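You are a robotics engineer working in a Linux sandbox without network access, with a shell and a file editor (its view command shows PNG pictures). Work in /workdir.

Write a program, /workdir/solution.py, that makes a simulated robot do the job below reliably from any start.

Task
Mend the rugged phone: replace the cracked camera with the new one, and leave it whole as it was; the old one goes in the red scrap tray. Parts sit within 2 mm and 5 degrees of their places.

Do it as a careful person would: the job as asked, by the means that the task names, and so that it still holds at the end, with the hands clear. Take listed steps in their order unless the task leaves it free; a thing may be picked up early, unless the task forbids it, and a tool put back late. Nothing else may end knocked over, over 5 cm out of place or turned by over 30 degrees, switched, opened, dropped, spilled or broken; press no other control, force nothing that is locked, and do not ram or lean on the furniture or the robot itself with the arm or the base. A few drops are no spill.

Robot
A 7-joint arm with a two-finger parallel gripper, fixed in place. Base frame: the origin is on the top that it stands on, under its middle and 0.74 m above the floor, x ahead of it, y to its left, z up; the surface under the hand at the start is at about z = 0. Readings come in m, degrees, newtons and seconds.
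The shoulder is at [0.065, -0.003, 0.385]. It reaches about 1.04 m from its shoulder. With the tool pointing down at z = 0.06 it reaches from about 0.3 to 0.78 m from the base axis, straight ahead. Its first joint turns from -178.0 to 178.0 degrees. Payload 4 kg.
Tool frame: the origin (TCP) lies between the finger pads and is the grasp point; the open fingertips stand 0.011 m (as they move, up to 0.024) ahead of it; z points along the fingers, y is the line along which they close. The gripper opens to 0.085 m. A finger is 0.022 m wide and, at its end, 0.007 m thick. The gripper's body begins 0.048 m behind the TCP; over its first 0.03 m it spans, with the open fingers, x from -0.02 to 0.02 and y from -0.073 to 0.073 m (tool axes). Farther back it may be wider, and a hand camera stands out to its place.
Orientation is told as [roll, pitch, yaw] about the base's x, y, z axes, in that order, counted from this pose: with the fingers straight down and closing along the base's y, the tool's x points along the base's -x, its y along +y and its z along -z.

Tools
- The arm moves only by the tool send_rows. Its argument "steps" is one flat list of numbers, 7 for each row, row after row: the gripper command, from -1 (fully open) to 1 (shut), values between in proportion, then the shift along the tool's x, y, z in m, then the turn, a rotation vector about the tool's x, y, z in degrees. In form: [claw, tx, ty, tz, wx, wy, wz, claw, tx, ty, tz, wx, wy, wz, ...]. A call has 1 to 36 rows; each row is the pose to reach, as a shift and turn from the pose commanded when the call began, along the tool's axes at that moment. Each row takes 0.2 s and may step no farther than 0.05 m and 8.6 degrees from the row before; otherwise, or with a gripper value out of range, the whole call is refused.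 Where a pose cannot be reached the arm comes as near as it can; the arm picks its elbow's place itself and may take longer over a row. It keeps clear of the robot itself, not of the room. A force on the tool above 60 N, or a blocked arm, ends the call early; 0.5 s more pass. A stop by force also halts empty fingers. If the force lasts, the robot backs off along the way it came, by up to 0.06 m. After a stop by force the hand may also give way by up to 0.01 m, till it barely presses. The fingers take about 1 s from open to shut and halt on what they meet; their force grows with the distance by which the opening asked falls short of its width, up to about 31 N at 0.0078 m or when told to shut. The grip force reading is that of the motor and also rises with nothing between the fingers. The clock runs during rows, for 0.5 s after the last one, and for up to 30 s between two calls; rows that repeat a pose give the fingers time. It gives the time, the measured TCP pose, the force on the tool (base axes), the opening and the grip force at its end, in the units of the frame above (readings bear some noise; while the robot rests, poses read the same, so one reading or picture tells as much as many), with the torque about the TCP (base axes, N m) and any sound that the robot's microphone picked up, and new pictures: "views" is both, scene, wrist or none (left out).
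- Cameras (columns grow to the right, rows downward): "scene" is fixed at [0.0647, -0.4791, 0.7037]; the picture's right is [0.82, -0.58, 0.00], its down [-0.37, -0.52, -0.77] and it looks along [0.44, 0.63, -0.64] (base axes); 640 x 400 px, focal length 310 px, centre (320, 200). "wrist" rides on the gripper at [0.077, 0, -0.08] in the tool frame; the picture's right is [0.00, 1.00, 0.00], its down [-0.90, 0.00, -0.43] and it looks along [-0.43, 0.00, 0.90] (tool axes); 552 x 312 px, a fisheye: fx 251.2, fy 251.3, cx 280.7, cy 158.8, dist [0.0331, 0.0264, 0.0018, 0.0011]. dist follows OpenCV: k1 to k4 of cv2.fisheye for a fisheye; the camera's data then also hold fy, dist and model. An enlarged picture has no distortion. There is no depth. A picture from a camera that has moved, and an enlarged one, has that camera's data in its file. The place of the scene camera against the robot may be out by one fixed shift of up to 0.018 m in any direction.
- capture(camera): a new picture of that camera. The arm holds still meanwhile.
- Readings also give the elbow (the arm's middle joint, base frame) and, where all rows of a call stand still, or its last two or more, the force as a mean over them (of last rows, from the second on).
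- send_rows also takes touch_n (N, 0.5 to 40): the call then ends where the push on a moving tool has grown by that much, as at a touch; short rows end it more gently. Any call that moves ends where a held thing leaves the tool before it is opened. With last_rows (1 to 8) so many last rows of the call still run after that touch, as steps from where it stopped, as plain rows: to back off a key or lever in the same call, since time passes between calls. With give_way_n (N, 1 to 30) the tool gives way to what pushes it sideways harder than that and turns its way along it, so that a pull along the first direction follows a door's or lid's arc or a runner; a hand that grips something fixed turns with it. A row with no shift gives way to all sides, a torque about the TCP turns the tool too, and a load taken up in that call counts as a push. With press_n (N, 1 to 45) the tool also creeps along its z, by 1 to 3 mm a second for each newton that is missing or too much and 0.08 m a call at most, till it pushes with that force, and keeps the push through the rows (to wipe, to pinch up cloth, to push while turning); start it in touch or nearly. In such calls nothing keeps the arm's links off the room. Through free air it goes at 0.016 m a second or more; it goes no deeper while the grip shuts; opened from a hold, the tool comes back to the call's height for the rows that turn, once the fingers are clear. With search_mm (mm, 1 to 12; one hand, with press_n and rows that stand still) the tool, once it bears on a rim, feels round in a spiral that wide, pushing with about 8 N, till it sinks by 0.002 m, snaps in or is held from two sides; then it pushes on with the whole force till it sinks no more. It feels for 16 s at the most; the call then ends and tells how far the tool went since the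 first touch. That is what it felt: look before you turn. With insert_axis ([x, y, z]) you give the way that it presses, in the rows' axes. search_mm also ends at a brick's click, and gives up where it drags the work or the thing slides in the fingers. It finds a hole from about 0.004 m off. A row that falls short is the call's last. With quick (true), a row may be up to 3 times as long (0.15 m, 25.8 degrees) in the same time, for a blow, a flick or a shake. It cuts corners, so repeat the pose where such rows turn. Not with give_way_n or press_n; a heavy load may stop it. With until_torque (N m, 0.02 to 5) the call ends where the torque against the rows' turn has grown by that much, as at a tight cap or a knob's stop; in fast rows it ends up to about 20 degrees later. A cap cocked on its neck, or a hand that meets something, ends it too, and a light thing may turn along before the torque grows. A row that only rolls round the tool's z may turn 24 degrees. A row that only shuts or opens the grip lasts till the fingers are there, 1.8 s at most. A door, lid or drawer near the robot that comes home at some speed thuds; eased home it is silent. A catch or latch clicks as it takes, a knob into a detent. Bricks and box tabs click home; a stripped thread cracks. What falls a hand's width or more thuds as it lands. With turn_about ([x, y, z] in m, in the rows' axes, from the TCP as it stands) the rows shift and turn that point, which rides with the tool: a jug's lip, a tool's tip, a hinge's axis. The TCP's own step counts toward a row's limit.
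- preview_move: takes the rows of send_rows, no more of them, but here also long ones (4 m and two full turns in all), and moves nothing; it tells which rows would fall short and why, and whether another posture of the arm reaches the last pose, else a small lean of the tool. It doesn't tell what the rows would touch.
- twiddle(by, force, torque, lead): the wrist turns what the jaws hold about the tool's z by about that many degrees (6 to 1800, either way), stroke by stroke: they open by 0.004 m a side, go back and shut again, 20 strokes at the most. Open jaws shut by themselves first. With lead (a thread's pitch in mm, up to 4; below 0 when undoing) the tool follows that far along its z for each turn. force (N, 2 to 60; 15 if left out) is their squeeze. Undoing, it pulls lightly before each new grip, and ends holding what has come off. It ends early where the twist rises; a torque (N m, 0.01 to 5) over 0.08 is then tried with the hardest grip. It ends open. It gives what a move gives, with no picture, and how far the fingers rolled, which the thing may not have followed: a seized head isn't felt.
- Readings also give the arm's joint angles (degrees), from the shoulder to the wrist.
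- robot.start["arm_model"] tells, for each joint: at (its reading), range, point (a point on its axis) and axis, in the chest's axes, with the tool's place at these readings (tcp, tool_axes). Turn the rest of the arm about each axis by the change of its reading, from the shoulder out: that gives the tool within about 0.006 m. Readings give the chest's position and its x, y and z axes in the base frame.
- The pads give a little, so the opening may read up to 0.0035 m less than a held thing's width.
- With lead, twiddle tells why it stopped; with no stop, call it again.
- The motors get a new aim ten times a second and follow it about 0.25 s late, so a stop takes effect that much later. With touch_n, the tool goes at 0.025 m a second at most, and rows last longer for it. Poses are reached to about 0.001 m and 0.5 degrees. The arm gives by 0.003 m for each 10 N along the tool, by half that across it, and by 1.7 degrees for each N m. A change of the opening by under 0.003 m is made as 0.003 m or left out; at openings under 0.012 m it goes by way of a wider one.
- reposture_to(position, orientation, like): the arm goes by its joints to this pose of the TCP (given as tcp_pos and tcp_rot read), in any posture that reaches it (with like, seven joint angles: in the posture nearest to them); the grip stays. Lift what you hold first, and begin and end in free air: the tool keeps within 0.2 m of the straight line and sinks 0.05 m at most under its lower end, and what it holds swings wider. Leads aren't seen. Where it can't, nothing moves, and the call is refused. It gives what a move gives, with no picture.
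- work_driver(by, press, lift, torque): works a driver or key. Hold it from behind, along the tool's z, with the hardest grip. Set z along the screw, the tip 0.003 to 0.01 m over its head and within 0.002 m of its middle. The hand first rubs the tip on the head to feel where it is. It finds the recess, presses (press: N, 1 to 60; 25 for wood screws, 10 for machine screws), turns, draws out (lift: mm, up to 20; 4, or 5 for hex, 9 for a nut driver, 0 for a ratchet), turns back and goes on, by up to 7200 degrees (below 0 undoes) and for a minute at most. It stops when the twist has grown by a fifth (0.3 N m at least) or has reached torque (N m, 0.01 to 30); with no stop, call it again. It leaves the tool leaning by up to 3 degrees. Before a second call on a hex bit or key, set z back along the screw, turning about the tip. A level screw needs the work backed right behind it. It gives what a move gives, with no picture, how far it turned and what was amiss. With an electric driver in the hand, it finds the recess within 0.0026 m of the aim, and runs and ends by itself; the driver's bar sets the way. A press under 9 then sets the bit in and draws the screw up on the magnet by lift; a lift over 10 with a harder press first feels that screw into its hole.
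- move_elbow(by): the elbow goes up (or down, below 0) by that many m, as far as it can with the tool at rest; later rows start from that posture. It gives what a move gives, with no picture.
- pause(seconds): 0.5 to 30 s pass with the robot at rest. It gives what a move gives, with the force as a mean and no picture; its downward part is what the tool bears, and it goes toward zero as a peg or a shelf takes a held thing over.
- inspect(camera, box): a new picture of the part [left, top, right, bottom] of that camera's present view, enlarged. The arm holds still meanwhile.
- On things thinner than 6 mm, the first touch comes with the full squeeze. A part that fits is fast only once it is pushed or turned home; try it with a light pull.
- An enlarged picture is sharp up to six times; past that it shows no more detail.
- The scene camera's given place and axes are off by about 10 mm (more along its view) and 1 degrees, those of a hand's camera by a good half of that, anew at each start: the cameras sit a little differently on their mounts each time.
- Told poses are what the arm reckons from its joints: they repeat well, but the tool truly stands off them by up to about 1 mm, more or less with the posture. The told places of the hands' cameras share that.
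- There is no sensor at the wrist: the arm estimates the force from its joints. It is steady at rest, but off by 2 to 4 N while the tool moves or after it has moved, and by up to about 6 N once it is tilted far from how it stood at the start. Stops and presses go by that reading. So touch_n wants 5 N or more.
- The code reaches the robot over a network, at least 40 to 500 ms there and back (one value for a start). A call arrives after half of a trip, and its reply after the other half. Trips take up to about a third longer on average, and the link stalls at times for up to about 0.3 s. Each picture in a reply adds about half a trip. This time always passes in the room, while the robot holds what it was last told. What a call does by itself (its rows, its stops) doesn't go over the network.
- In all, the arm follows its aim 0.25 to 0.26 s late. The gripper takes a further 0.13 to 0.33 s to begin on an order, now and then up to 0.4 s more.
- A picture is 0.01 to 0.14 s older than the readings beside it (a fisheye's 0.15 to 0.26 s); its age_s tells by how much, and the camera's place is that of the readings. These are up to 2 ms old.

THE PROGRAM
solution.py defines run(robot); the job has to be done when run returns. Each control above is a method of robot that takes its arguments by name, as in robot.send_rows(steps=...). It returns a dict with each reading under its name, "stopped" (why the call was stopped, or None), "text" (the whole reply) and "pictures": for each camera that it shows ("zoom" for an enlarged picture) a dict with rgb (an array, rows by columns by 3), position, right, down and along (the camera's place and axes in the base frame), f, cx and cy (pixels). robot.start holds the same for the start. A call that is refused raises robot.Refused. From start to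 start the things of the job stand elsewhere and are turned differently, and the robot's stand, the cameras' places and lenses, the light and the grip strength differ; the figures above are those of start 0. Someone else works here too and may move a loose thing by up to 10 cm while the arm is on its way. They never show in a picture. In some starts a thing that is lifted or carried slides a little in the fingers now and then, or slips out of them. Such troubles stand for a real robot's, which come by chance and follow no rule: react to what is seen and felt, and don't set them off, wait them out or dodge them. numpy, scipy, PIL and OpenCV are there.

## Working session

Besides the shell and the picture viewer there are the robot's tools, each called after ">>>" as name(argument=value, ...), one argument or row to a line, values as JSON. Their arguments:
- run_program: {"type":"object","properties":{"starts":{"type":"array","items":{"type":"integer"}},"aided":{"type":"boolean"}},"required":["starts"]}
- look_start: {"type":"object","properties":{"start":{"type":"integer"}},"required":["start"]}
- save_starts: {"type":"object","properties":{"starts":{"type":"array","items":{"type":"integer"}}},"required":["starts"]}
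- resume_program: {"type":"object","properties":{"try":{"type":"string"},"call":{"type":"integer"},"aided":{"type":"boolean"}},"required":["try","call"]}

Start 0 reads:
t: 0.0
tcp_pos: [0.3515, 0.4146, 0.3317]
tcp_rot: [0.1, -0.1, 0.0]
ft_force: [0.0, 0.0, 0.0]
ft_torque: [0.0, 0.0, 0.0]
grip_width: 0.0853
gripper_force: 0.1
joint angles: [59.1, 30.0, 7.1, 80.2, -3.7, 69.9, 128.4]
elbow: [0.173, 0.1779, 0.749]
chest position: [0.0001, -0.0, 0.3848]
chest axes: [[1.0, -0.0002, 0.0], [0.0002, 1.0, 0.0], [0.0, 0.0, 1.0]]
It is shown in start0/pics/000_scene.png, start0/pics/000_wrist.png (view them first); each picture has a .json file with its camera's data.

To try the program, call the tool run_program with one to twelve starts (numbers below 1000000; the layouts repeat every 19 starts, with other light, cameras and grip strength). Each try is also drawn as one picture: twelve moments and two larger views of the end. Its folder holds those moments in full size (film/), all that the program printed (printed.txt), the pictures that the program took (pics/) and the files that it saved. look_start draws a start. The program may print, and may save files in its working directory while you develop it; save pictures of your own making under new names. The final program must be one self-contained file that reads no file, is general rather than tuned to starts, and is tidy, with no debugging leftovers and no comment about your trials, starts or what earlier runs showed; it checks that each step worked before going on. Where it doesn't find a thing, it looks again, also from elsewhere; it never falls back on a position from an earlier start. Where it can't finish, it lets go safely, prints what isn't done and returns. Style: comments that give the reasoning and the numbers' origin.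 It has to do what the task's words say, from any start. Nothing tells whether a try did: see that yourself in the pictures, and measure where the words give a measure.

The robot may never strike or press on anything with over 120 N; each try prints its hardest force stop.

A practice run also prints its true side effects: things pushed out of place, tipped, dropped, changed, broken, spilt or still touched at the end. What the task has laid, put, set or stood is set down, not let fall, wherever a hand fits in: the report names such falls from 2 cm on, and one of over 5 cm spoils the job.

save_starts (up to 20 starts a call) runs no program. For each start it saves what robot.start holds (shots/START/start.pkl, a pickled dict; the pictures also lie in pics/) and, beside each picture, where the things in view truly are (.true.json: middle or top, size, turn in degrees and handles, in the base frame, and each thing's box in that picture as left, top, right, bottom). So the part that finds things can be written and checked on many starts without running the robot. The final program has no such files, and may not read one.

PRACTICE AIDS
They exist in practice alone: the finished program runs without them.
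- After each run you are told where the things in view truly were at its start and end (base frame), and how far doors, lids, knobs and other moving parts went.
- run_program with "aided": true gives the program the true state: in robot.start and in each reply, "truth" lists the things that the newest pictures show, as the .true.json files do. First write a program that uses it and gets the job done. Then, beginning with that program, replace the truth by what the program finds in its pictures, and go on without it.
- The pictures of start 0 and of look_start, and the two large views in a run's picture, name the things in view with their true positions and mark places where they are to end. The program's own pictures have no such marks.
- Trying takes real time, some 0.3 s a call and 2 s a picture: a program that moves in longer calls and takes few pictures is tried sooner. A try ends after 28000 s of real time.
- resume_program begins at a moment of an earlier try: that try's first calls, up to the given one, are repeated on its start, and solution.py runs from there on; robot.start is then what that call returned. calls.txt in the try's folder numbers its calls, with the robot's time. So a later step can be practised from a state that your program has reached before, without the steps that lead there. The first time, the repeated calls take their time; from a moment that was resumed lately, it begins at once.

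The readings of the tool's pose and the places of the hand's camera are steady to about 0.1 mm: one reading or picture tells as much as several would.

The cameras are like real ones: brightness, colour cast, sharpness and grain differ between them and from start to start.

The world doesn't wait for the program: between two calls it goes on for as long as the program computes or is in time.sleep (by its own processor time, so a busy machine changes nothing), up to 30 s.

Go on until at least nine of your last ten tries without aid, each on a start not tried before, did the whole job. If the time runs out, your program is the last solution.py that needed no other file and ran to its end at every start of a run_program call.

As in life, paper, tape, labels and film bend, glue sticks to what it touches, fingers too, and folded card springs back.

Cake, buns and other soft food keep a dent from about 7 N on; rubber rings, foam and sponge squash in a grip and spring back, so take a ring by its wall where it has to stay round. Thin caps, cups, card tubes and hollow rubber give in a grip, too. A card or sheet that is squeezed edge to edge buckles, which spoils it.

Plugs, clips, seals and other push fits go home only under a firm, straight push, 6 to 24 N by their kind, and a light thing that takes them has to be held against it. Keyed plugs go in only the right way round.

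```bash
cd /workdir; ls -laR . | head -50; cat start0/pics/*.json; nproc; free -g
```

```text
.:
total 16
drwxr-xr-x  4 agent agent 4096 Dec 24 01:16 .
drwxr-xr-x 22 root  root  4096 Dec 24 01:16 ..
drwxr-xr-x  2 agent agent 4096 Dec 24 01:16 pics
drwxr-xr-x  3 agent agent 4096 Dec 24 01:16 start0

./pics:
total 8
drwxr-xr-x 2 agent agent 4096 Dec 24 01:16 .
drwxr-xr-x 4 agent agent 4096 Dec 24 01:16 ..

./start0:
total 12
drwxr-xr-x 3 agent agent 4096 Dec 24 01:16 .
drwxr-xr-x 4 agent agent 4096 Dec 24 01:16 ..
drwxr-xr-x 2 agent agent 4096 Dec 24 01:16 pics

./start0/pics:
total 556
drwxr-xr-x 2 agent agent   4096 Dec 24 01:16 .
drwxr-xr-x 3 agent agent   4096 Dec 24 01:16 ..
-rw-r--r-- 1 agent agent    198 Jan  1  1970 000_scene.json
-rw-r--r-- 1 agent agent 316719 Jan  1  1970 000_scene.png
-rw-r--r-- 1 agent agent    269 Jan  1  1970 000_wrist.json
-rw-r--r-- 1 agent agent 230322 Jan  1  1970 000_wrist.png
{"position": [0.0647, -0.4791, 0.7037], "right": [0.8175, -0.576, 0.0], "down": [-0.3659, -0.5193, -0.7723], "along": [0.4448, 0.6313, -0.6353], "f": 310.2, "cx": 320.0, "cy": 200.0, "age_s": 0.066}{"position": [0.2755, 0.415, 0.4118], "right": [-0.0019, 1.0, 0.0005], "down": [0.9022, 0.0015, 0.4313], "along": [0.4313, 0.0013, -0.9022], "f": 251.2, "cx": 280.7, "cy": 158.8, "fy": 251.3, "dist": [0.0331, 0.0264, 0.0018, 0.0011], "model": "fisheye", "age_s": 0.224}2
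               total        used        free      shared  buff/cache   available
Mem:               3           0           3           0           0           3
Swap:              0           0           0
```

View /workdir/start0/pics/000_scene.png

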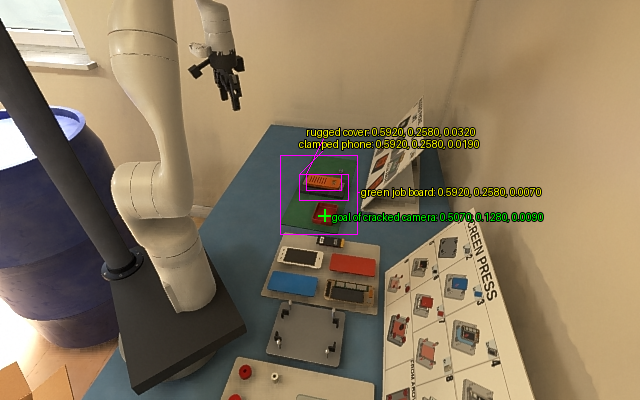

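View /workdir/start0/pics/000_wrist.png

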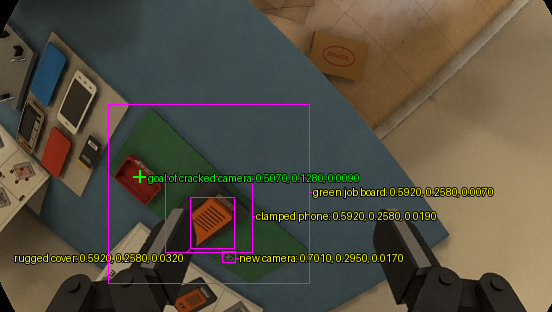

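>>> save_starts(
  starts=[0,1,2,3,4,5,6,7,8,9,10,11,12,13,14,15,16,17,18],
)

```text
shots/0: start.pkl, pics/000_scene.true.json, pics/000_wrist.true.json
shots/1: start.pkl, pics/000_scene.true.json, pics/000_wrist.true.json
shots/2: start.pkl, pics/000_scene.true.json, pics/000_wrist.true.json
shots/3: start.pkl, pics/000_scene.true.json, pics/000_wrist.true.json
shots/4: start.pkl, pics/000_scene.true.json, pics/000_wrist.true.json
shots/5: start.pkl, pics/000_scene.true.json, pics/000_wrist.true.json
shots/6: start.pkl, pics/000_scene.true.json, pics/000_wrist.true.json
shots/7: start.pkl, pics/000_scene.true.json, pics/000_wrist.true.json
shots/8: start.pkl, pics/000_scene.true.json, pics/000_wrist.true.json
shots/9: start.pkl, pics/000_scene.true.json, pics/000_wrist.true.json
shots/10: start.pkl, pics/000_scene.true.json, pics/000_wrist.true.json
shots/11: start.pkl, pics/000_scene.true.json, pics/000_wrist.true.json
shots/12: start.pkl, pics/000_scene.true.json, pics/000_wrist.true.json
shots/13: start.pkl, pics/000_scene.true.json, pics/000_wrist.true.json
shots/14: start.pkl, pics/000_scene.true.json, pics/000_wrist.true.json
shots/15: start.pkl, pics/000_scene.true.json, pics/000_wrist.true.json
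shots/16: start.pkl, pics/000_scene.true.json, pics/000_wrist.true.json
shots/17: start.pkl, pics/000_scene.true.json, pics/000_wrist.true.json
shots/18: start.pkl, pics/000_scene.true.json, pics/000_wrist.true.json
```

>>> look_start(
  start=1,
)

```text
t: 0.0
tcp_pos: [0.4536, 0.1343, 0.3112]
tcp_rot: [0.0, 0.0, 0.0]
ft_force: [0.0, 0.0, 0.0]
ft_torque: [0.0, 0.0, 0.0]
grip_width: 0.0853
gripper_force: 0.0
joint angles: [-14.4, 27.8, -48.2, 99.1, 22.9, 63.4, 139.1]
elbow: [0.2439, -0.0549, 0.7588]
chest position: [0.0001, 0.0001, 0.3849]
chest axes: [[1.0, -0.0002, 0.0], [0.0002, 1.0, 0.0], [0.0, 0.0, 1.0]]
pictures: runs/002_start1/pics/000_scene.png, runs/002_start1/pics/000_wrist.png
```

```bash
cd /workdir; cat shots/0/pics/*.true.json; echo; python3 -c "
import pickle
d=pickle.load(open('shots/0/start.pkl','rb'))
for k,v in d.items():
    if k=='pictures':
        for c,p in v.items(): print(c,{a:(b if a!='rgb' else b.shape) for a,b in p.items()})
    else: print(k,v)
"; python3 -c "import cv2,scipy,numpy,sys;print(cv2.__version__,scipy.__version__,numpy.__version__,sys.version)"; pip list 2>/dev/null
```

```text
{"time_s": 0.0, "things": [{"name": "clamped phone", "centre": [0.592, 0.258, 0.019], "size": [0.104, 0.164, 0.028], "yaw": -138.0, "tilt": 0, "foot_top_z": [0.005, 0.033], "box": [299, 174, 348, 200]}, {"name": "new camera", "centre": [0.701, 0.295, 0.017], "size": [0.026, 0.013, 0.005], "yaw": -138.0, "tilt": 0, "foot_top_z": [0.014, 0.019]}, {"name": "rugged cover", "centre": [0.592, 0.258, 0.032], "size": [0.058, 0.122, 0.01], "yaw": -138.0, "tilt": 0, "foot_top_z": [0.027, 0.037], "box": [306, 174, 341, 190]}, {"name": "scrap", "top": [0.507, 0.128, 0.009], "size": [0.084, 0.064], "yaw": -138.0}, {"name": "green job board", "centre": [0.592, 0.258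, 0.007], "size": [0.44, 0.19, 0.014], "yaw": -138.0, "tilt": 0, "foot_top_z": [0.0, 0.014], "box": [280, 155, 357, 234]}]}{"time_s": 0.0, "things": [{"name": "clamped phone", "centre": [0.592, 0.258, 0.019], "size": [0.104, 0.164, 0.028], "yaw": -138.0, "tilt": 0, "foot_top_z": [0.005, 0.033], "box": [165, 176, 252, 252]}, {"name": "new camera", "centre": [0.701, 0.295, 0.017], "size": [0.026, 0.013, 0.005], "yaw": -138.0, "tilt": 0, "foot_top_z": [0.014, 0.019], "box": [222, 251, 235, 262]}, {"name": "rugged cover", "centre": [0.592, 0.258, 0.032], "size": [0.058, 0.122, 0.01], "yaw": -138.0, "tilt": 0, "foot_top_z": [0.027, 0.037], "box": [190, 197, 234, 248]}, {"name": "scrap", "top": [0.507, 0.128, 0.009], "size": [0.084, 0.064], "yaw": -138.0}, {"name": "green job board", "centre": [0.592, 0.258, 0.007], "size": [0.44, 0.19, 0.014], "yaw": -138.0, "tilt": 0, "foot_top_z": [0.0, 0.014], "box": [108, 104, 309, 283]}]}
stopped None
text t: 0.0
tcp_pos: [0.3515, 0.4146, 0.3317]
tcp_rot: [0.1, -0.1, 0.0]
ft_force: [0.0, 0.0, 0.0]
ft_torque: [0.0, 0.0, 0.0]
grip_width: 0.0853
gripper_force: 0.1
joint angles: [59.1, 30.0, 7.1, 80.2, -3.7, 69.9, 128.4]
elbow: [0.173, 0.1779, 0.749]
chest position: [0.0001, -0.0, 0.3848]
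chest axes: [[1.0, -0.0002, 0.0], [0.0002, 1.0, 0.0], [0.0, 0.0, 1.0]]
t 0.0
tcp_pos [0.3515, 0.4146, 0.3317]
tcp_rot [0.1, -0.1, 0.0]
ft_force [0.0, 0.0, 0.0]
ft_torque [0.0, 0.0, 0.0]
grip_width 0.0853
gripper_force 0.1
joint angles [59.1, 30.0, 7.1, 80.2, -3.7, 69.9, 128.4]
elbow [0.173, 0.1779, 0.749]
chest position [0.0001, -0.0, 0.3848]
chest axes [[1.0, -0.0002, 0.0], [0.0002, 1.0, 0.0], [0.0, 0.0, 1.0]]
scene {'position': array([ 0.0647, -0.4791,  0.7037]), 'right': array([ 0.8175, -0.576 ,  0.    ]), 'down': array([-0.3659, -0.5193, -0.7723]), 'along': array([ 0.4448,  0.6313, -0.6353]), 'f': 310.2, 'cx': 320.0, 'cy': 200.0, 'age_s': 0.066, 'rgb': (400, 640, 3)}
wrist {'position': array([0.2755, 0.415 , 0.4118]), 'right': array([-1.9e-03,  1.0e+00,  5.0e-04]), 'down': array([0.9022, 0.0015, 0.4313]), 'along': array([ 0.4313,  0.0013, -0.9022]), 'f': 251.2, 'cx': 280.7, 'cy': 158.8, 'fy': 251.3, 'dist': array([0.0331, 0.0264, 0.0018, 0.0011]), 'model': 'fisheye', 'age_s': 0.224, 'rgb': (312, 552, 3)}
arm_model {'at': [59.1, 30.01, 7.09, 80.17, -3.74, 69.95, 128.38], 'range': [[-175.0, 175.0], [-126.0, 126.0], [-175.0, 175.0], [2.0, 145.0], [-175.0, 175.0], [-117.0, 117.0], [-175.0, 175.0]], 'point': [[0.06, 0.0, -0.1283], [0.0646, -0.0028, 0.0], [0.1241, 0.0843, 0.1822], [0.1731, 0.1784, 0.364], [0.2895, 0.3359, 0.2924], [0.3512, 0.4141, 0.2563], [0.3512, 0.4144, 0.0888]], 'axis': [[0.0, 0.0, 1.0], [-0.8581, 0.5135, 0.0], [-0.2569, -0.4292, -0.8659], [-0.7966, 0.6014, -0.0618], [-0.583, -0.7373, 0.3413], [-0.7845, 0.6202, -0.0004], [-0.0013, -0.001, 1.0]], 'slides': [False, False, False, False, False, False, False], 'tcp': [0.3514, 0.4145, -0.0532], 'tool_axes': [[-1.0, -0.0009, -0.0013], [-0.0009, 1.0, 0.001], [0.0013, 0.001, -1.0]]}
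4.12.0 1.16.1 2.3.5 3.13.15 (main, Aug  5 2026, 12:25:43) [GCC 15.3.0]
```

View /workdir/runs/002_start1/pics/000_scene.png

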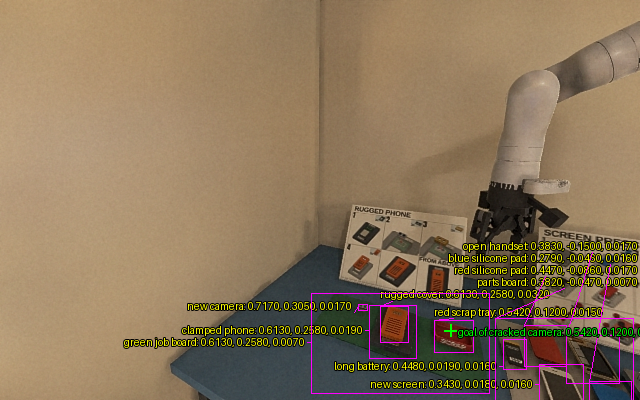

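View /workdir/runs/002_start1/pics/000_wrist.png

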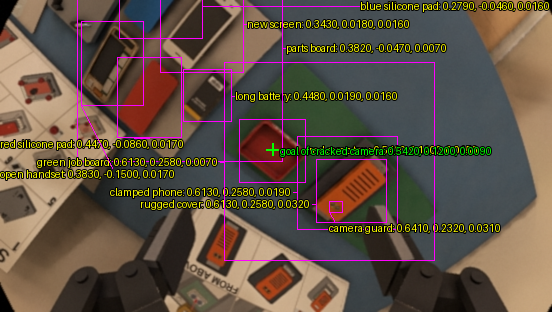

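```bash
cd /workdir; python3 -c "
import pickle,json
import numpy as np
for s in range(19):
    d=pickle.load(open(f'shots/{s}/start.pkl','rb'))
    print('==',s,d['tcp_pos'],d['tcp_rot'],d['joint angles'],d['chest position'],d['pictures']['scene']['position'],d['pictures']['scene']['along'],d['pictures']['scene']['f'],d['pictures']['wrist']['f'])
    seen={}
    for c in ['scene','wrist']:
        for t in json.load(open(f'shots/{s}/pics/000_{c}.true.json'))['things']:
            seen.setdefault(t['name'],t)
    for n,t in seen.items():
        if s==1 or any(k in n for k in ['camera','rugged','scrap','green','clamped']):
            print('  ',{k:v for k,v in t.items() if k not in('box','tilt')})
"
```

```text
== 0 [0.3515, 0.4146, 0.3317] [0.1, -0.1, 0.0] [59.1, 30.0, 7.1, 80.2, -3.7, 69.9, 128.4] [0.0001, -0.0, 0.3848] [ 0.0647 -0.4791  0.7037] [ 0.4448  0.6313 -0.6353] 310.2 251.2
   {'name': 'clamped phone', 'centre': [0.592, 0.258, 0.019], 'size': [0.104, 0.164, 0.028], 'yaw': -138.0, 'foot_top_z': [0.005, 0.033]}
   {'name': 'new camera', 'centre': [0.701, 0.295, 0.017], 'size': [0.026, 0.013, 0.005], 'yaw': -138.0, 'foot_top_z': [0.014, 0.019]}
   {'name': 'rugged cover', 'centre': [0.592, 0.258, 0.032], 'size': [0.058, 0.122, 0.01], 'yaw': -138.0, 'foot_top_z': [0.027, 0.037]}
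   {'name': 'scrap', 'top': [0.507, 0.128, 0.009], 'size': [0.084, 0.064], 'yaw': -138.0}
   {'name': 'green job board', 'centre': [0.592, 0.258, 0.007], 'size': [0.44, 0.19, 0.014], 'yaw': -138.0, 'foot_top_z': [0.0, 0.014]}
== 1 [0.4536, 0.1343, 0.3112] [0.0, 0.0, 0.0] [-14.4, 27.8, -48.2, 99.1, 22.9, 63.4, 139.1] [0.0001, 0.0001, 0.3849] [0.0806 0.6407 0.5562] [ 0.9242 -0.2823 -0.2573] 254.6 251.2
   {'name': 'clamped phone', 'centre': [0.613, 0.258, 0.019], 'size': [0.104, 0.164, 0.028], 'yaw': -132.0, 'foot_top_z': [0.005, 0.033]}
   {'name': 'new camera', 'centre': [0.717, 0.305, 0.017], 'size': [0.026, 0.013, 0.005], 'yaw': -132.0, 'foot_top_z': [0.014, 0.019]}
   {'name': 'camera guard', 'centre': [0.641, 0.232, 0.031], 'size': [0.034, 0.021, 0.007], 'yaw': -132.0, 'foot_top_z': [0.027, 0.035]}
   {'name': 'rugged cover', 'centre': [0.613, 0.258, 0.032], 'size': [0.058, 0.122, 0.01], 'yaw': -132.0, 'foot_top_z': [0.027, 0.037]}
   {'name': 'scrap', 'top': [0.542, 0.12, 0.009], 'size': [0.084, 0.064], 'yaw': -132.0}
   {'name': 'red scrap tray', 'centre': [0.542, 0.12, 0.015], 'size': [0.09, 0.07, 0.02], 'yaw': -132.0, 'foot_top_z': [0.005, 0.025]}
   {'name': 'long battery', 'centre': [0.448, 0.019, 0.016], 'size': [0.033, 0.08, 0.004], 'yaw': -135.0, 'foot_top_z': [0.014, 0.018]}
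   {'name': 'new screen', 'centre': [0.343, 0.018, 0.016], 'size': [0.059, 0.124, 0.004], 'yaw': -135.0, 'foot_top_z': [0.014, 0.018]}
   {'name': 'parts board', 'centre': [0.382, -0.047, 0.007], 'size': [0.23, 0.296, 0.014], 'yaw': -135.0, 'foot_top_z': [0.0, 0.014]}
   {'name': 'red silicone pad', 'centre': [0.447, -0.086, 0.017], 'size': [0.059, 0.124, 0.005], 'yaw': -135.0, 'foot_top_z': [0.014, 0.019]}
   {'name': 'green job board', 'centre': [0.613, 0.258, 0.007], 'size': [0.44, 0.19, 0.014], 'yaw': -132.0, 'foot_top_z': [0.0, 0.014]}
   {'name': 'blue silicone pad', 'centre': [0.279, -0.046, 0.016], 'size': [0.059, 0.124, 0.004], 'yaw': -135.0, 'foot_top_z': [0.014, 0.018]}
   {'name': 'open handset', 'centre': [0.383, -0.15, 0.017], 'size': [0.059, 0.124, 0.007], 'yaw': -135.0, 'foot_top_z': [0.014, 0.021]}
== 2 [0.4694, 0.2741, 0.3553] [0.0, 0.0, 0.0] [22.5, 28.6, -18.1, 79.7, 8.9, 73.1, 138.9] [-0.0001, -0.0001, 0.385] [0.2453 0.5038 0.5437] [ 0.7638  0.1136 -0.6354] 242.5 251.2
   {'name': 'clamped phone', 'centre': [0.666, 0.276, 0.019], 'size': [0.104, 0.164, 0.028], 'yaw': -125.0, 'foot_top_z': [0.005, 0.033]}
   {'name': 'new camera', 'centre': [0.763, 0.337, 0.017], 'size': [0.026, 0.013, 0.005], 'yaw': -125.0, 'foot_top_z': [0.014, 0.019]}
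   {'name': 'rugged cover', 'centre': [0.666, 0.276, 0.032], 'size': [0.058, 0.122, 0.01], 'yaw': -125.0, 'foot_top_z': [0.027, 0.037]}
   {'name': 'scrap', 'top': [0.613, 0.13, 0.009], 'size': [0.084, 0.064], 'yaw': -125.0}
   {'name': 'red scrap tray', 'centre': [0.613, 0.13, 0.015], 'size': [0.09, 0.07, 0.02], 'yaw': -125.0, 'foot_top_z': [0.005, 0.025]}
   {'name': 'green job board', 'centre': [0.666, 0.276, 0.007], 'size': [0.44, 0.19, 0.014], 'yaw': -125.0, 'foot_top_z': [0.0, 0.014]}
== 3 [0.2051, 0.4119, 0.3235] [0.0, 0.0, 0.2] [65.7, 22.1, -6.7, 94.9, 2.9, 63.1, 107.0] [0.0, -0.0, 0.3848] [ 0.2059 -0.4706  0.5588] [-0.4248  0.8876 -0.1783] 290.3 251.2
   {'name': 'clamped phone', 'centre': [0.207, 0.574, 0.019], 'size': [0.104, 0.164, 0.028], 'yaw': -88.0, 'foot_top_z': [0.005, 0.033]}
   {'name': 'new camera', 'centre': [0.248, 0.681, 0.017], 'size': [0.026, 0.013, 0.005], 'yaw': -88.0, 'foot_top_z': [0.014, 0.019]}
   {'name': 'camera guard', 'centre': [0.245, 0.575, 0.031], 'size': [0.034, 0.021, 0.007], 'yaw': -88.0, 'foot_top_z': [0.027, 0.035]}
   {'name': 'rugged cover', 'centre': [0.207, 0.574, 0.032], 'size': [0.058, 0.122, 0.01], 'yaw': -88.0, 'foot_top_z': [0.027, 0.037]}
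   {'name': 'cracked camera', 'centre': [0.245, 0.575, 0.03], 'size': [0.026, 0.013, 0.005], 'yaw': -88.0, 'foot_top_z': [0.027, 0.033]}
   {'name': 'scrap', 'top': [0.253, 0.425, 0.009], 'size': [0.084, 0.064], 'yaw': -88.0}
   {'name': 'red scrap tray', 'centre': [0.253, 0.425, 0.015], 'size': [0.09, 0.07, 0.02], 'yaw': -88.0, 'foot_top_z': [0.005, 0.025]}
   {'name': 'green job board', 'centre': [0.207, 0.574, 0.007], 'size': [0.44, 0.19, 0.014], 'yaw': -88.0, 'foot_top_z': [0.0, 0.014]}
== 4 [0.3218, -0.3112, 0.2744] [0.0, 0.0, 0.0] [-47.2, 21.9, 3.9, 105.6, -1.8, 52.6, -128.1] [-0.0, 0.0001, 0.3847] [0.0512 0.4693 0.7125] [ 0.0377 -0.9291 -0.3678] 259.6 251.2
   {'name': 'clamped phone', 'centre': [0.561, -0.183, 0.019], 'size': [0.104, 0.164, 0.028], 'yaw': -162.0, 'foot_top_z': [0.005, 0.033]}
   {'name': 'new camera', 'centre': [0.675, -0.194, 0.017], 'size': [0.026, 0.013, 0.005], 'yaw': -162.0, 'foot_top_z': [0.014, 0.019]}
   {'name': 'camera guard', 'centre': [0.573, -0.22, 0.031], 'size': [0.034, 0.021, 0.007], 'yaw': -162.0, 'foot_top_z': [0.027, 0.035]}
   {'name': 'rugged cover', 'centre': [0.561, -0.183, 0.032], 'size': [0.058, 0.122, 0.01], 'yaw': -162.0, 'foot_top_z': [0.027, 0.037]}
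   {'name': 'scrap', 'top': [0.431, -0.267, 0.009], 'size': [0.084, 0.064], 'yaw': -162.0}
   {'name': 'red scrap tray', 'centre': [0.431, -0.267, 0.015], 'size': [0.09, 0.07, 0.02], 'yaw': -162.0, 'foot_top_z': [0.005, 0.025]}
   {'name': 'green job board', 'centre': [0.561, -0.183, 0.007], 'size': [0.44, 0.19, 0.014], 'yaw': -162.0, 'foot_top_z': [0.0, 0.014]}
== 5 [0.472, 0.2704, 0.3555] [0.1, -0.1, 0.0] [21.7, 28.6, -18.4, 79.7, 9.1, 73.0, 139.3] [-0.0, 0.0, 0.3849] [0.2255 0.633  0.6967] [ 0.1666 -0.511  -0.8433] 298.1 251.2
   {'name': 'clamped phone', 'centre': [0.233, 0.546, 0.019], 'size': [0.104, 0.164, 0.028], 'yaw': -90.0, 'foot_top_z': [0.005, 0.033]}
   {'name': 'new camera', 'centre': [0.278, 0.651, 0.017], 'size': [0.026, 0.013, 0.005], 'yaw': -90.0, 'foot_top_z': [0.014, 0.019]}
   {'name': 'camera guard', 'centre': [0.271, 0.546, 0.031], 'size': [0.034, 0.021, 0.007], 'yaw': -90.0, 'foot_top_z': [0.027, 0.035]}
   {'name': 'rugged cover', 'centre': [0.233, 0.546, 0.032], 'size': [0.058, 0.122, 0.01], 'yaw': -90.0, 'foot_top_z': [0.027, 0.037]}
   {'name': 'cracked camera', 'centre': [0.271, 0.546, 0.03], 'size': [0.026, 0.013, 0.005], 'yaw': -90.0, 'foot_top_z': [0.027, 0.033]}
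   {'name': 'scrap', 'top': [0.273, 0.396, 0.009], 'size': [0.084, 0.064], 'yaw': -90.0}
   {'name': 'red scrap tray', 'centre': [0.273, 0.396, 0.015], 'size': [0.09, 0.07, 0.02], 'yaw': -90.0, 'foot_top_z': [0.005, 0.025]}
== 6 [0.3165, 0.3956, 0.25] [0.0, 0.0, 0.0] [51.8, 31.5, -7.7, 94.8, 4.9, 54.0, 118.8] [0.0001, 0.0, 0.3849] [0.4006 0.6387 0.6935] [ 0.019  -0.3404 -0.9401] 252.3 251.2
   {'name': 'clamped phone', 'centre': [0.569, 0.261, 0.019], 'size': [0.104, 0.164, 0.028], 'yaw': -129.0, 'foot_top_z': [0.005, 0.033]}
   {'name': 'new camera', 'centre': [0.669, 0.316, 0.017], 'size': [0.026, 0.013, 0.005], 'yaw': -129.0, 'foot_top_z': [0.014, 0.019]}
   {'name': 'rugged cover', 'centre': [0.569, 0.261, 0.032], 'size': [0.058, 0.122, 0.01], 'yaw': -129.0, 'foot_top_z': [0.027, 0.037]}
   {'name': 'scrap', 'top': [0.507, 0.119, 0.009], 'size': [0.084, 0.064], 'yaw': -129.0}
   {'name': 'green job board', 'centre': [0.569, 0.261, 0.007], 'size': [0.44, 0.19, 0.014], 'yaw': -129.0, 'foot_top_z': [0.0, 0.014]}
   {'name': 'red scrap tray', 'centre': [0.507, 0.119, 0.015], 'size': [0.09, 0.07, 0.02], 'yaw': -129.0, 'foot_top_z': [0.005, 0.025]}
== 7 [0.5219, -0.1533, 0.2923] [0.0, -0.1, 0.0] [7.9, 34.0, 42.7, 89.5, -24.5, 66.0, -140.0] [0.0002, 0.0002, 0.3848] [0.214  0.4805 0.6987] [-0.1818 -0.5908 -0.7861] 288.6 251.2
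   {'name': 'clamped phone', 'centre': [0.563, -0.184, 0.019], 'size': [0.104, 0.164, 0.028], 'yaw': -162.0, 'foot_top_z': [0.005, 0.033]}
   {'name': 'new camera', 'centre': [0.677, -0.195, 0.017], 'size': [0.026, 0.013, 0.005], 'yaw': -162.0, 'foot_top_z': [0.014, 0.019]}
   {'name': 'camera guard', 'centre': [0.575, -0.22, 0.031], 'size': [0.034, 0.021, 0.007], 'yaw': -162.0, 'foot_top_z': [0.027, 0.035]}
   {'name': 'rugged cover', 'centre': [0.563, -0.184, 0.032], 'size': [0.058, 0.122, 0.01], 'yaw': -162.0, 'foot_top_z': [0.027, 0.037]}
   {'name': 'cracked camera', 'centre': [0.575, -0.22, 0.03], 'size': [0.026, 0.013, 0.005], 'yaw': -162.0, 'foot_top_z': [0.027, 0.033]}
   {'name': 'scrap', 'top': [0.432, -0.268, 0.009], 'size': [0.084, 0.064], 'yaw': -162.0}
   {'name': 'green job board', 'centre': [0.563, -0.184, 0.007], 'size': [0.44, 0.19, 0.014], 'yaw': -162.0, 'foot_top_z': [0.0, 0.014]}
   {'name': 'red scrap tray', 'centre': [0.432, -0.268, 0.015], 'size': [0.09, 0.07, 0.02], 'yaw': -162.0, 'foot_top_z': [0.005, 0.025]}
== 8 [0.4606, 0.2883, 0.3552] [0.0, 0.0, 0.0] [28.8, 28.0, -10.9, 79.7, 5.3, 72.8, 139.9] [0.0002, 0.0001, 0.3846] [ 0.2142 -0.4693  0.5537] [-0.1759  0.9269 -0.3316] 297.6 251.2
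   {'name': 'clamped phone', 'centre': [0.515, 0.258, 0.019], 'size': [0.104, 0.164, 0.028], 'yaw': -141.0, 'foot_top_z': [0.005, 0.033]}
   {'name': 'new camera', 'centre': [0.625, 0.288, 0.017], 'size': [0.026, 0.013, 0.005], 'yaw': -141.0, 'foot_top_z': [0.014, 0.019]}
   {'name': 'camera guard', 'centre': [0.539, 0.228, 0.031], 'size': [0.034, 0.021, 0.007], 'yaw': -141.0, 'foot_top_z': [0.027, 0.035]}
   {'name': 'rugged cover', 'centre': [0.515, 0.258, 0.032], 'size': [0.058, 0.122, 0.01], 'yaw': -141.0, 'foot_top_z': [0.027, 0.037]}
   {'name': 'scrap', 'top': [0.423, 0.133, 0.009], 'size': [0.084, 0.064], 'yaw': -141.0}
   {'name': 'green job board', 'centre': [0.515, 0.258, 0.007], 'size': [0.44, 0.19, 0.014], 'yaw': -141.0, 'foot_top_z': [0.0, 0.014]}
   {'name': 'red scrap tray', 'centre': [0.423, 0.133, 0.015], 'size': [0.09, 0.07, 0.02], 'yaw': -141.0, 'foot_top_z': [0.005, 0.025]}
== 9 [0.4397, 0.3189, 0.3007] [-0.1, 0.0, 0.0] [33.2, 31.1, -10.7, 85.1, 6.1, 64.4, 135.0] [-0.0, 0.0, 0.3848] [ 0.0619 -0.6193  0.5612] [ 0.3607  0.9266 -0.1059] 324.2 251.2
   {'name': 'clamped phone', 'centre': [0.668, 0.33, 0.019], 'size': [0.104, 0.164, 0.028], 'yaw': -124.0, 'foot_top_z': [0.005, 0.033]}
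   {'name': 'new camera', 'centre': [0.764, 0.391, 0.017], 'size': [0.026, 0.013, 0.005], 'yaw': -124.0, 'foot_top_z': [0.014, 0.019]}
   {'name': 'camera guard', 'centre': [0.699, 0.308, 0.031], 'size': [0.034, 0.021, 0.007], 'yaw': -124.0, 'foot_top_z': [0.027, 0.035]}
   {'name': 'rugged cover', 'centre': [0.668, 0.33, 0.032], 'size': [0.058, 0.122, 0.01], 'yaw': -124.0, 'foot_top_z': [0.027, 0.037]}
   {'name': 'scrap', 'top': [0.616, 0.183, 0.009], 'size': [0.084, 0.064], 'yaw': -124.0}
   {'name': 'red scrap tray', 'centre': [0.616, 0.183, 0.015], 'size': [0.09, 0.07, 0.02], 'yaw': -124.0, 'foot_top_z': [0.005, 0.025]}
   {'name': 'green job board', 'centre': [0.668, 0.33, 0.007], 'size': [0.44, 0.19, 0.014], 'yaw': -124.0, 'foot_top_z': [0.0, 0.014]}
== 10 [0.3231, 0.4415, 0.2849] [0.0, 0.0, 0.0] [54.5, 34.0, -7.6, 82.8, 4.7, 63.5, 117.1] [0.0002, -0.0001, 0.3849] [ 0.0613 -0.4718  0.5515] [ 0.3396  0.8524 -0.3976] 279.1 251.2
   {'name': 'clamped phone', 'centre': [0.569, 0.165, 0.019], 'size': [0.104, 0.164, 0.028], 'yaw': -132.0, 'foot_top_z': [0.005, 0.033]}
   {'name': 'rugged cover', 'centre': [0.569, 0.165, 0.032], 'size': [0.058, 0.122, 0.01], 'yaw': -132.0, 'foot_top_z': [0.027, 0.037]}
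   {'name': 'scrap', 'top': [0.497, 0.027, 0.009], 'size': [0.084, 0.064], 'yaw': -132.0}
== 11 [0.4507, 0.0908, 0.3536] [0.0, 0.0, 0.0] [-32.5, 31.5, -70.1, 96.7, 30.7, 73.9, 136.2] [-0.0002, -0.0003, 0.3846] [0.2462 0.4855 0.5506] [ 0.7916 -0.4407 -0.4233] 244.5 251.2
   {'name': 'clamped phone', 'centre': [0.648, 0.297, 0.019], 'size': [0.104, 0.164, 0.028], 'yaw': -139.0, 'foot_top_z': [0.005, 0.033]}
   {'name': 'new camera', 'centre': [0.757, 0.332, 0.017], 'size': [0.026, 0.013, 0.005], 'yaw': -139.0, 'foot_top_z': [0.014, 0.019]}
   {'name': 'camera guard', 'centre': [0.673, 0.268, 0.031], 'size': [0.034, 0.021, 0.007], 'yaw': -139.0, 'foot_top_z': [0.027, 0.035]}
   {'name': 'rugged cover', 'centre': [0.648, 0.297, 0.032], 'size': [0.058, 0.122, 0.01], 'yaw': -139.0, 'foot_top_z': [0.027, 0.037]}
   {'name': 'scrap', 'top': [0.562, 0.168, 0.009], 'size': [0.084, 0.064], 'yaw': -139.0}
   {'name': 'red scrap tray', 'centre': [0.562, 0.168, 0.015], 'size': [0.09, 0.07, 0.02], 'yaw': -139.0, 'foot_top_z': [0.005, 0.025]}
== 12 [0.4328, 0.3333, 0.2839] [0.0, 0.1, 0.0] [35.9, 32.5, -9.1, 85.9, 5.5, 62.1, 133.8] [-0.0001, -0.0002, 0.3847] [ 0.0695 -0.6251  0.7147] [ 0.5867  0.7509 -0.3032] 318.0 251.2
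   {'name': 'clamped phone', 'centre': [0.516, 0.146, 0.019], 'size': [0.104, 0.164, 0.028], 'yaw': -139.0, 'foot_top_z': [0.005, 0.033]}
   {'name': 'new camera', 'centre': [0.624, 0.182, 0.017], 'size': [0.026, 0.013, 0.005], 'yaw': -139.0, 'foot_top_z': [0.014, 0.019]}
   {'name': 'camera guard', 'centre': [0.541, 0.118, 0.031], 'size': [0.034, 0.021, 0.007], 'yaw': -139.0, 'foot_top_z': [0.027, 0.035]}
   {'name': 'rugged cover', 'centre': [0.516, 0.146, 0.032], 'size': [0.058, 0.122, 0.01], 'yaw': -139.0, 'foot_top_z': [0.027, 0.037]}
   {'name': 'cracked camera', 'centre': [0.541, 0.118, 0.03], 'size': [0.026, 0.013, 0.005], 'yaw': -139.0, 'foot_top_z': [0.027, 0.033]}
   {'name': 'scrap', 'top': [0.429, 0.017, 0.009], 'size': [0.084, 0.064], 'yaw': -139.0}
   {'name': 'green job board', 'centre': [0.516, 0.146, 0.007], 'size': [0.44, 0.19, 0.014], 'yaw': -139.0, 'foot_top_z': [0.0, 0.014]}
   {'name': 'red scrap tray', 'centre': [0.429, 0.017, 0.015], 'size': [0.09, 0.07, 0.02], 'yaw': -139.0, 'foot_top_z': [0.005, 0.025]}
== 13 [0.1619, 0.4395, 0.2922] [0.1, 0.0, 0.0] [69.6, 26.2, -10.3, 95.3, 5.3, 58.9, 98.4] [-0.0001, -0.0, 0.3848] [ 0.3822 -0.635   0.7011] [-0.5381  0.4532 -0.7107] 254.8 251.2
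   {'name': 'clamped phone', 'centre': [0.256, 0.552, 0.019], 'size': [0.104, 0.164, 0.028], 'yaw': -96.0, 'foot_top_z': [0.005, 0.033]}
   {'name': 'new camera', 'centre': [0.311, 0.652, 0.017], 'size': [0.026, 0.013, 0.005], 'yaw': -96.0, 'foot_top_z': [0.014, 0.019]}
   {'name': 'camera guard', 'centre': [0.294, 0.548, 0.031], 'size': [0.034, 0.021, 0.007], 'yaw': -96.0, 'foot_top_z': [0.027, 0.035]}
   {'name': 'rugged cover', 'centre': [0.256, 0.552, 0.032], 'size': [0.058, 0.122, 0.01], 'yaw': -96.0, 'foot_top_z': [0.027, 0.037]}
   {'name': 'scrap', 'top': [0.281, 0.399, 0.009], 'size': [0.084, 0.064], 'yaw': -96.0}
   {'name': 'red scrap tray', 'centre': [0.281, 0.399, 0.015], 'size': [0.09, 0.07, 0.02], 'yaw': -96.0, 'foot_top_z': [0.005, 0.025]}
   {'name': 'green job board', 'centre': [0.256, 0.552, 0.007], 'size': [0.44, 0.19, 0.014], 'yaw': -96.0, 'foot_top_z': [0.0, 0.014]}
== 14 [0.5433, 0.0032, 0.3236] [0.0, 0.0, 0.0] [42.3, 49.5, 84.2, 87.5, -49.3, 87.2, -137.9] [0.0, -0.0001, 0.3849] [ 0.2197 -0.4807  0.6978] [-0.0105  0.5819 -0.8132] 293.9 251.2
   {'name': 'clamped phone', 'centre': [0.601, -0.238, 0.019], 'size': [0.104, 0.164, 0.028], 'yaw': -178.0, 'foot_top_z': [0.005, 0.033]}
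   {'name': 'new camera', 'centre': [0.707, -0.28, 0.017], 'size': [0.026, 0.013, 0.005], 'yaw': -178.0, 'foot_top_z': [0.014, 0.019]}
   {'name': 'camera guard', 'centre': [0.602, -0.276, 0.031], 'size': [0.034, 0.021, 0.007], 'yaw': -178.0, 'foot_top_z': [0.027, 0.035]}
   {'name': 'rugged cover', 'centre': [0.601, -0.238, 0.032], 'size': [0.058, 0.122, 0.01], 'yaw': -178.0, 'foot_top_z': [0.027, 0.037]}
   {'name': 'cracked camera', 'centre': [0.602, -0.276, 0.03], 'size': [0.026, 0.013, 0.005], 'yaw': -178.0, 'foot_top_z': [0.027, 0.033]}
   {'name': 'scrap', 'top': [0.745, -0.187, 0.009], 'size': [0.084, 0.064], 'yaw': 16.0}
   {'name': 'green job board', 'centre': [0.601, -0.238, 0.007], 'size': [0.44, 0.19, 0.014], 'yaw': -178.0, 'foot_top_z': [0.0, 0.014]}
   {'name': 'red scrap tray', 'centre': [0.745, -0.187, 0.015], 'size': [0.09, 0.07, 0.02], 'yaw': 16.0, 'foot_top_z': [0.005, 0.025]}
== 15 [0.5206, 0.2016, 0.293] [0.0, 0.1, 0.0] [2.6, 36.7, -35.5, 83.6, 22.1, 66.9, 138.5] [0.0001, -0.0003, 0.3847] [0.2268 0.6361 0.6955] [ 0.2061 -0.4205 -0.8836] 248.9 251.2
   {'name': 'clamped phone', 'centre': [0.614, 0.247, 0.019], 'size': [0.104, 0.164, 0.028], 'yaw': -143.0, 'foot_top_z': [0.005, 0.033]}
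   {'name': 'new camera', 'centre': [0.725, 0.273, 0.017], 'size': [0.026, 0.013, 0.005], 'yaw': -143.0, 'foot_top_z': [0.014, 0.019]}
   {'name': 'camera guard', 'centre': [0.637, 0.216, 0.031], 'size': [0.034, 0.021, 0.007], 'yaw': -143.0, 'foot_top_z': [0.027, 0.035]}
   {'name': 'rugged cover', 'centre': [0.614, 0.247, 0.032], 'size': [0.058, 0.122, 0.01], 'yaw': -143.0, 'foot_top_z': [0.027, 0.037]}
   {'name': 'scrap', 'top': [0.518, 0.125, 0.009], 'size': [0.084, 0.064], 'yaw': -143.0}
   {'name': 'red scrap tray', 'centre': [0.518, 0.125, 0.015], 'size': [0.09, 0.07, 0.02], 'yaw': -143.0, 'foot_top_z': [0.005, 0.025]}
   {'name': 'green job board', 'centre': [0.614, 0.247, 0.007], 'size': [0.44, 0.19, 0.014], 'yaw': -143.0, 'foot_top_z': [0.0, 0.014]}
== 16 [0.5437, 0.0152, 0.33] [0.0, -0.2, 0.0] [-29.2, 37.5, -53.9, 83.9, 30.8, 74.1, 152.5] [0.0001, -0.0, 0.3848] [0.0711 0.4858 0.5435] [ 0.6372 -0.4293 -0.6401] 250.8 251.2
   {'name': 'clamped phone', 'centre': [0.565, 0.238, 0.019], 'size': [0.104, 0.164, 0.028], 'yaw': -133.0, 'foot_top_z': [0.005, 0.033]}
   {'name': 'new camera', 'centre': [0.669, 0.285, 0.017], 'size': [0.026, 0.013, 0.005], 'yaw': -133.0, 'foot_top_z': [0.014, 0.019]}
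   {'name': 'camera guard', 'centre': [0.593, 0.212, 0.031], 'size': [0.034, 0.021, 0.007], 'yaw': -133.0, 'foot_top_z': [0.027, 0.035]}
   {'name': 'rugged cover', 'centre': [0.565, 0.238, 0.032], 'size': [0.058, 0.122, 0.01], 'yaw': -133.0, 'foot_top_z': [0.027, 0.037]}
   {'name': 'cracked camera', 'centre': [0.593, 0.212, 0.03], 'size': [0.026, 0.013, 0.005], 'yaw': -133.0, 'foot_top_z': [0.027, 0.033]}
   {'name': 'scrap', 'top': [0.493, 0.1, 0.009], 'size': [0.084, 0.064], 'yaw': -133.0}
   {'name': 'red scrap tray', 'centre': [0.493, 0.1, 0.015], 'size': [0.09, 0.07, 0.02], 'yaw': -133.0, 'foot_top_z': [0.005, 0.025]}
   {'name': 'green job board', 'centre': [0.565, 0.238, 0.007], 'size': [0.44, 0.19, 0.014], 'yaw': -133.0, 'foot_top_z': [0.0, 0.014]}
== 17 [0.5166, 0.143, 0.2552] [0.0, 0.0, 0.0] [-8.0, 38.3, -41.2, 92.1, 28.1, 60.4, 138.7] [0.0, -0.0, 0.385] [ 0.0671 -0.6222  0.7192] [ 0.5168  0.8398 -0.1665] 249.4 251.2
   {'name': 'clamped phone', 'centre': [0.586, 0.235, 0.019], 'size': [0.104, 0.164, 0.028], 'yaw': -117.0, 'foot_top_z': [0.005, 0.033]}
   {'name': 'new camera', 'centre': [0.674, 0.308, 0.017], 'size': [0.026, 0.013, 0.005], 'yaw': -117.0, 'foot_top_z': [0.014, 0.019]}
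   {'name': 'camera guard', 'centre': [0.619, 0.218, 0.031], 'size': [0.034, 0.021, 0.007], 'yaw': -117.0, 'foot_top_z': [0.027, 0.035]}
   {'name': 'rugged cover', 'centre': [0.586, 0.235, 0.032], 'size': [0.058, 0.122, 0.01], 'yaw': -117.0, 'foot_top_z': [0.027, 0.037]}
   {'name': 'cracked camera', 'centre': [0.619, 0.218, 0.03], 'size': [0.026, 0.013, 0.005], 'yaw': -117.0, 'foot_top_z': [0.027, 0.033]}
   {'name': 'scrap', 'top': [0.553, 0.083, 0.009], 'size': [0.084, 0.064], 'yaw': -117.0}
   {'name': 'red scrap tray', 'centre': [0.553, 0.083, 0.015], 'size': [0.09, 0.07, 0.02], 'yaw': -117.0, 'foot_top_z': [0.005, 0.025]}
   {'name': 'green job board', 'centre': [0.586, 0.235, 0.007], 'size': [0.44, 0.19, 0.014], 'yaw': -117.0, 'foot_top_z': [0.0, 0.014]}
== 18 [0.0906, 0.4511, 0.3451] [0.1, 0.0, 0.0] [82.9, 22.6, -4.5, 89.7, 1.9, 67.7, 92.3] [-0.0001, -0.0001, 0.3847] [0.3856 0.634  0.5395] [-0.4341 -0.4822 -0.761 ] 240.2 251.2
   {'name': 'clamped phone', 'centre': [0.293, 0.557, 0.019], 'size': [0.104, 0.164, 0.028], 'yaw': -84.0, 'foot_top_z': [0.005, 0.033]}
   {'name': 'new camera', 'centre': [0.327, 0.666, 0.017], 'size': [0.026, 0.013, 0.005], 'yaw': -84.0, 'foot_top_z': [0.014, 0.019]}
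   {'name': 'camera guard', 'centre': [0.33, 0.561, 0.031], 'size': [0.034, 0.021, 0.007], 'yaw': -84.0, 'foot_top_z': [0.027, 0.035]}
   {'name': 'rugged cover', 'centre': [0.293, 0.557, 0.032], 'size': [0.058, 0.122, 0.01], 'yaw': -84.0, 'foot_top_z': [0.027, 0.037]}
   {'name': 'cracked camera', 'centre': [0.33, 0.561, 0.03], 'size': [0.026, 0.013, 0.005], 'yaw': -84.0, 'foot_top_z': [0.027, 0.033]}
   {'name': 'scrap', 'top': [0.347, 0.412, 0.009], 'size': [0.084, 0.064], 'yaw': -84.0}
   {'name': 'green job board', 'centre': [0.293, 0.557, 0.007], 'size': [0.44, 0.19, 0.014], 'yaw': -84.0, 'foot_top_z': [0.0, 0.014]}
   {'name': 'red scrap tray', 'centre': [0.347, 0.412, 0.015], 'size': [0.09, 0.07, 0.02], 'yaw': -84.0, 'foot_top_z': [0.005, 0.025]}
```

```bash
cd /workdir; mkdir -p v; python3 -c "
import pickle,cv2
import numpy as np
for c,(w,h) in dict(scene=(480,300),wrist=(480,272)).items():
    ims=[cv2.resize(pickle.load(open(f'shots/{s}/start.pkl','rb'))['pictures'][c]['rgb'],(w,h),interpolation=cv2.INTER_AREA) for s in range(19)]
    ims.append(ims[0]*0)
    M=np.vstack([np.hstack(ims[i*4:i*4+4]) for i in range(5)])
    cv2.imwrite(f'v/all_{c}.png',M[...,::-1])
"
```

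```text
(no output)
```

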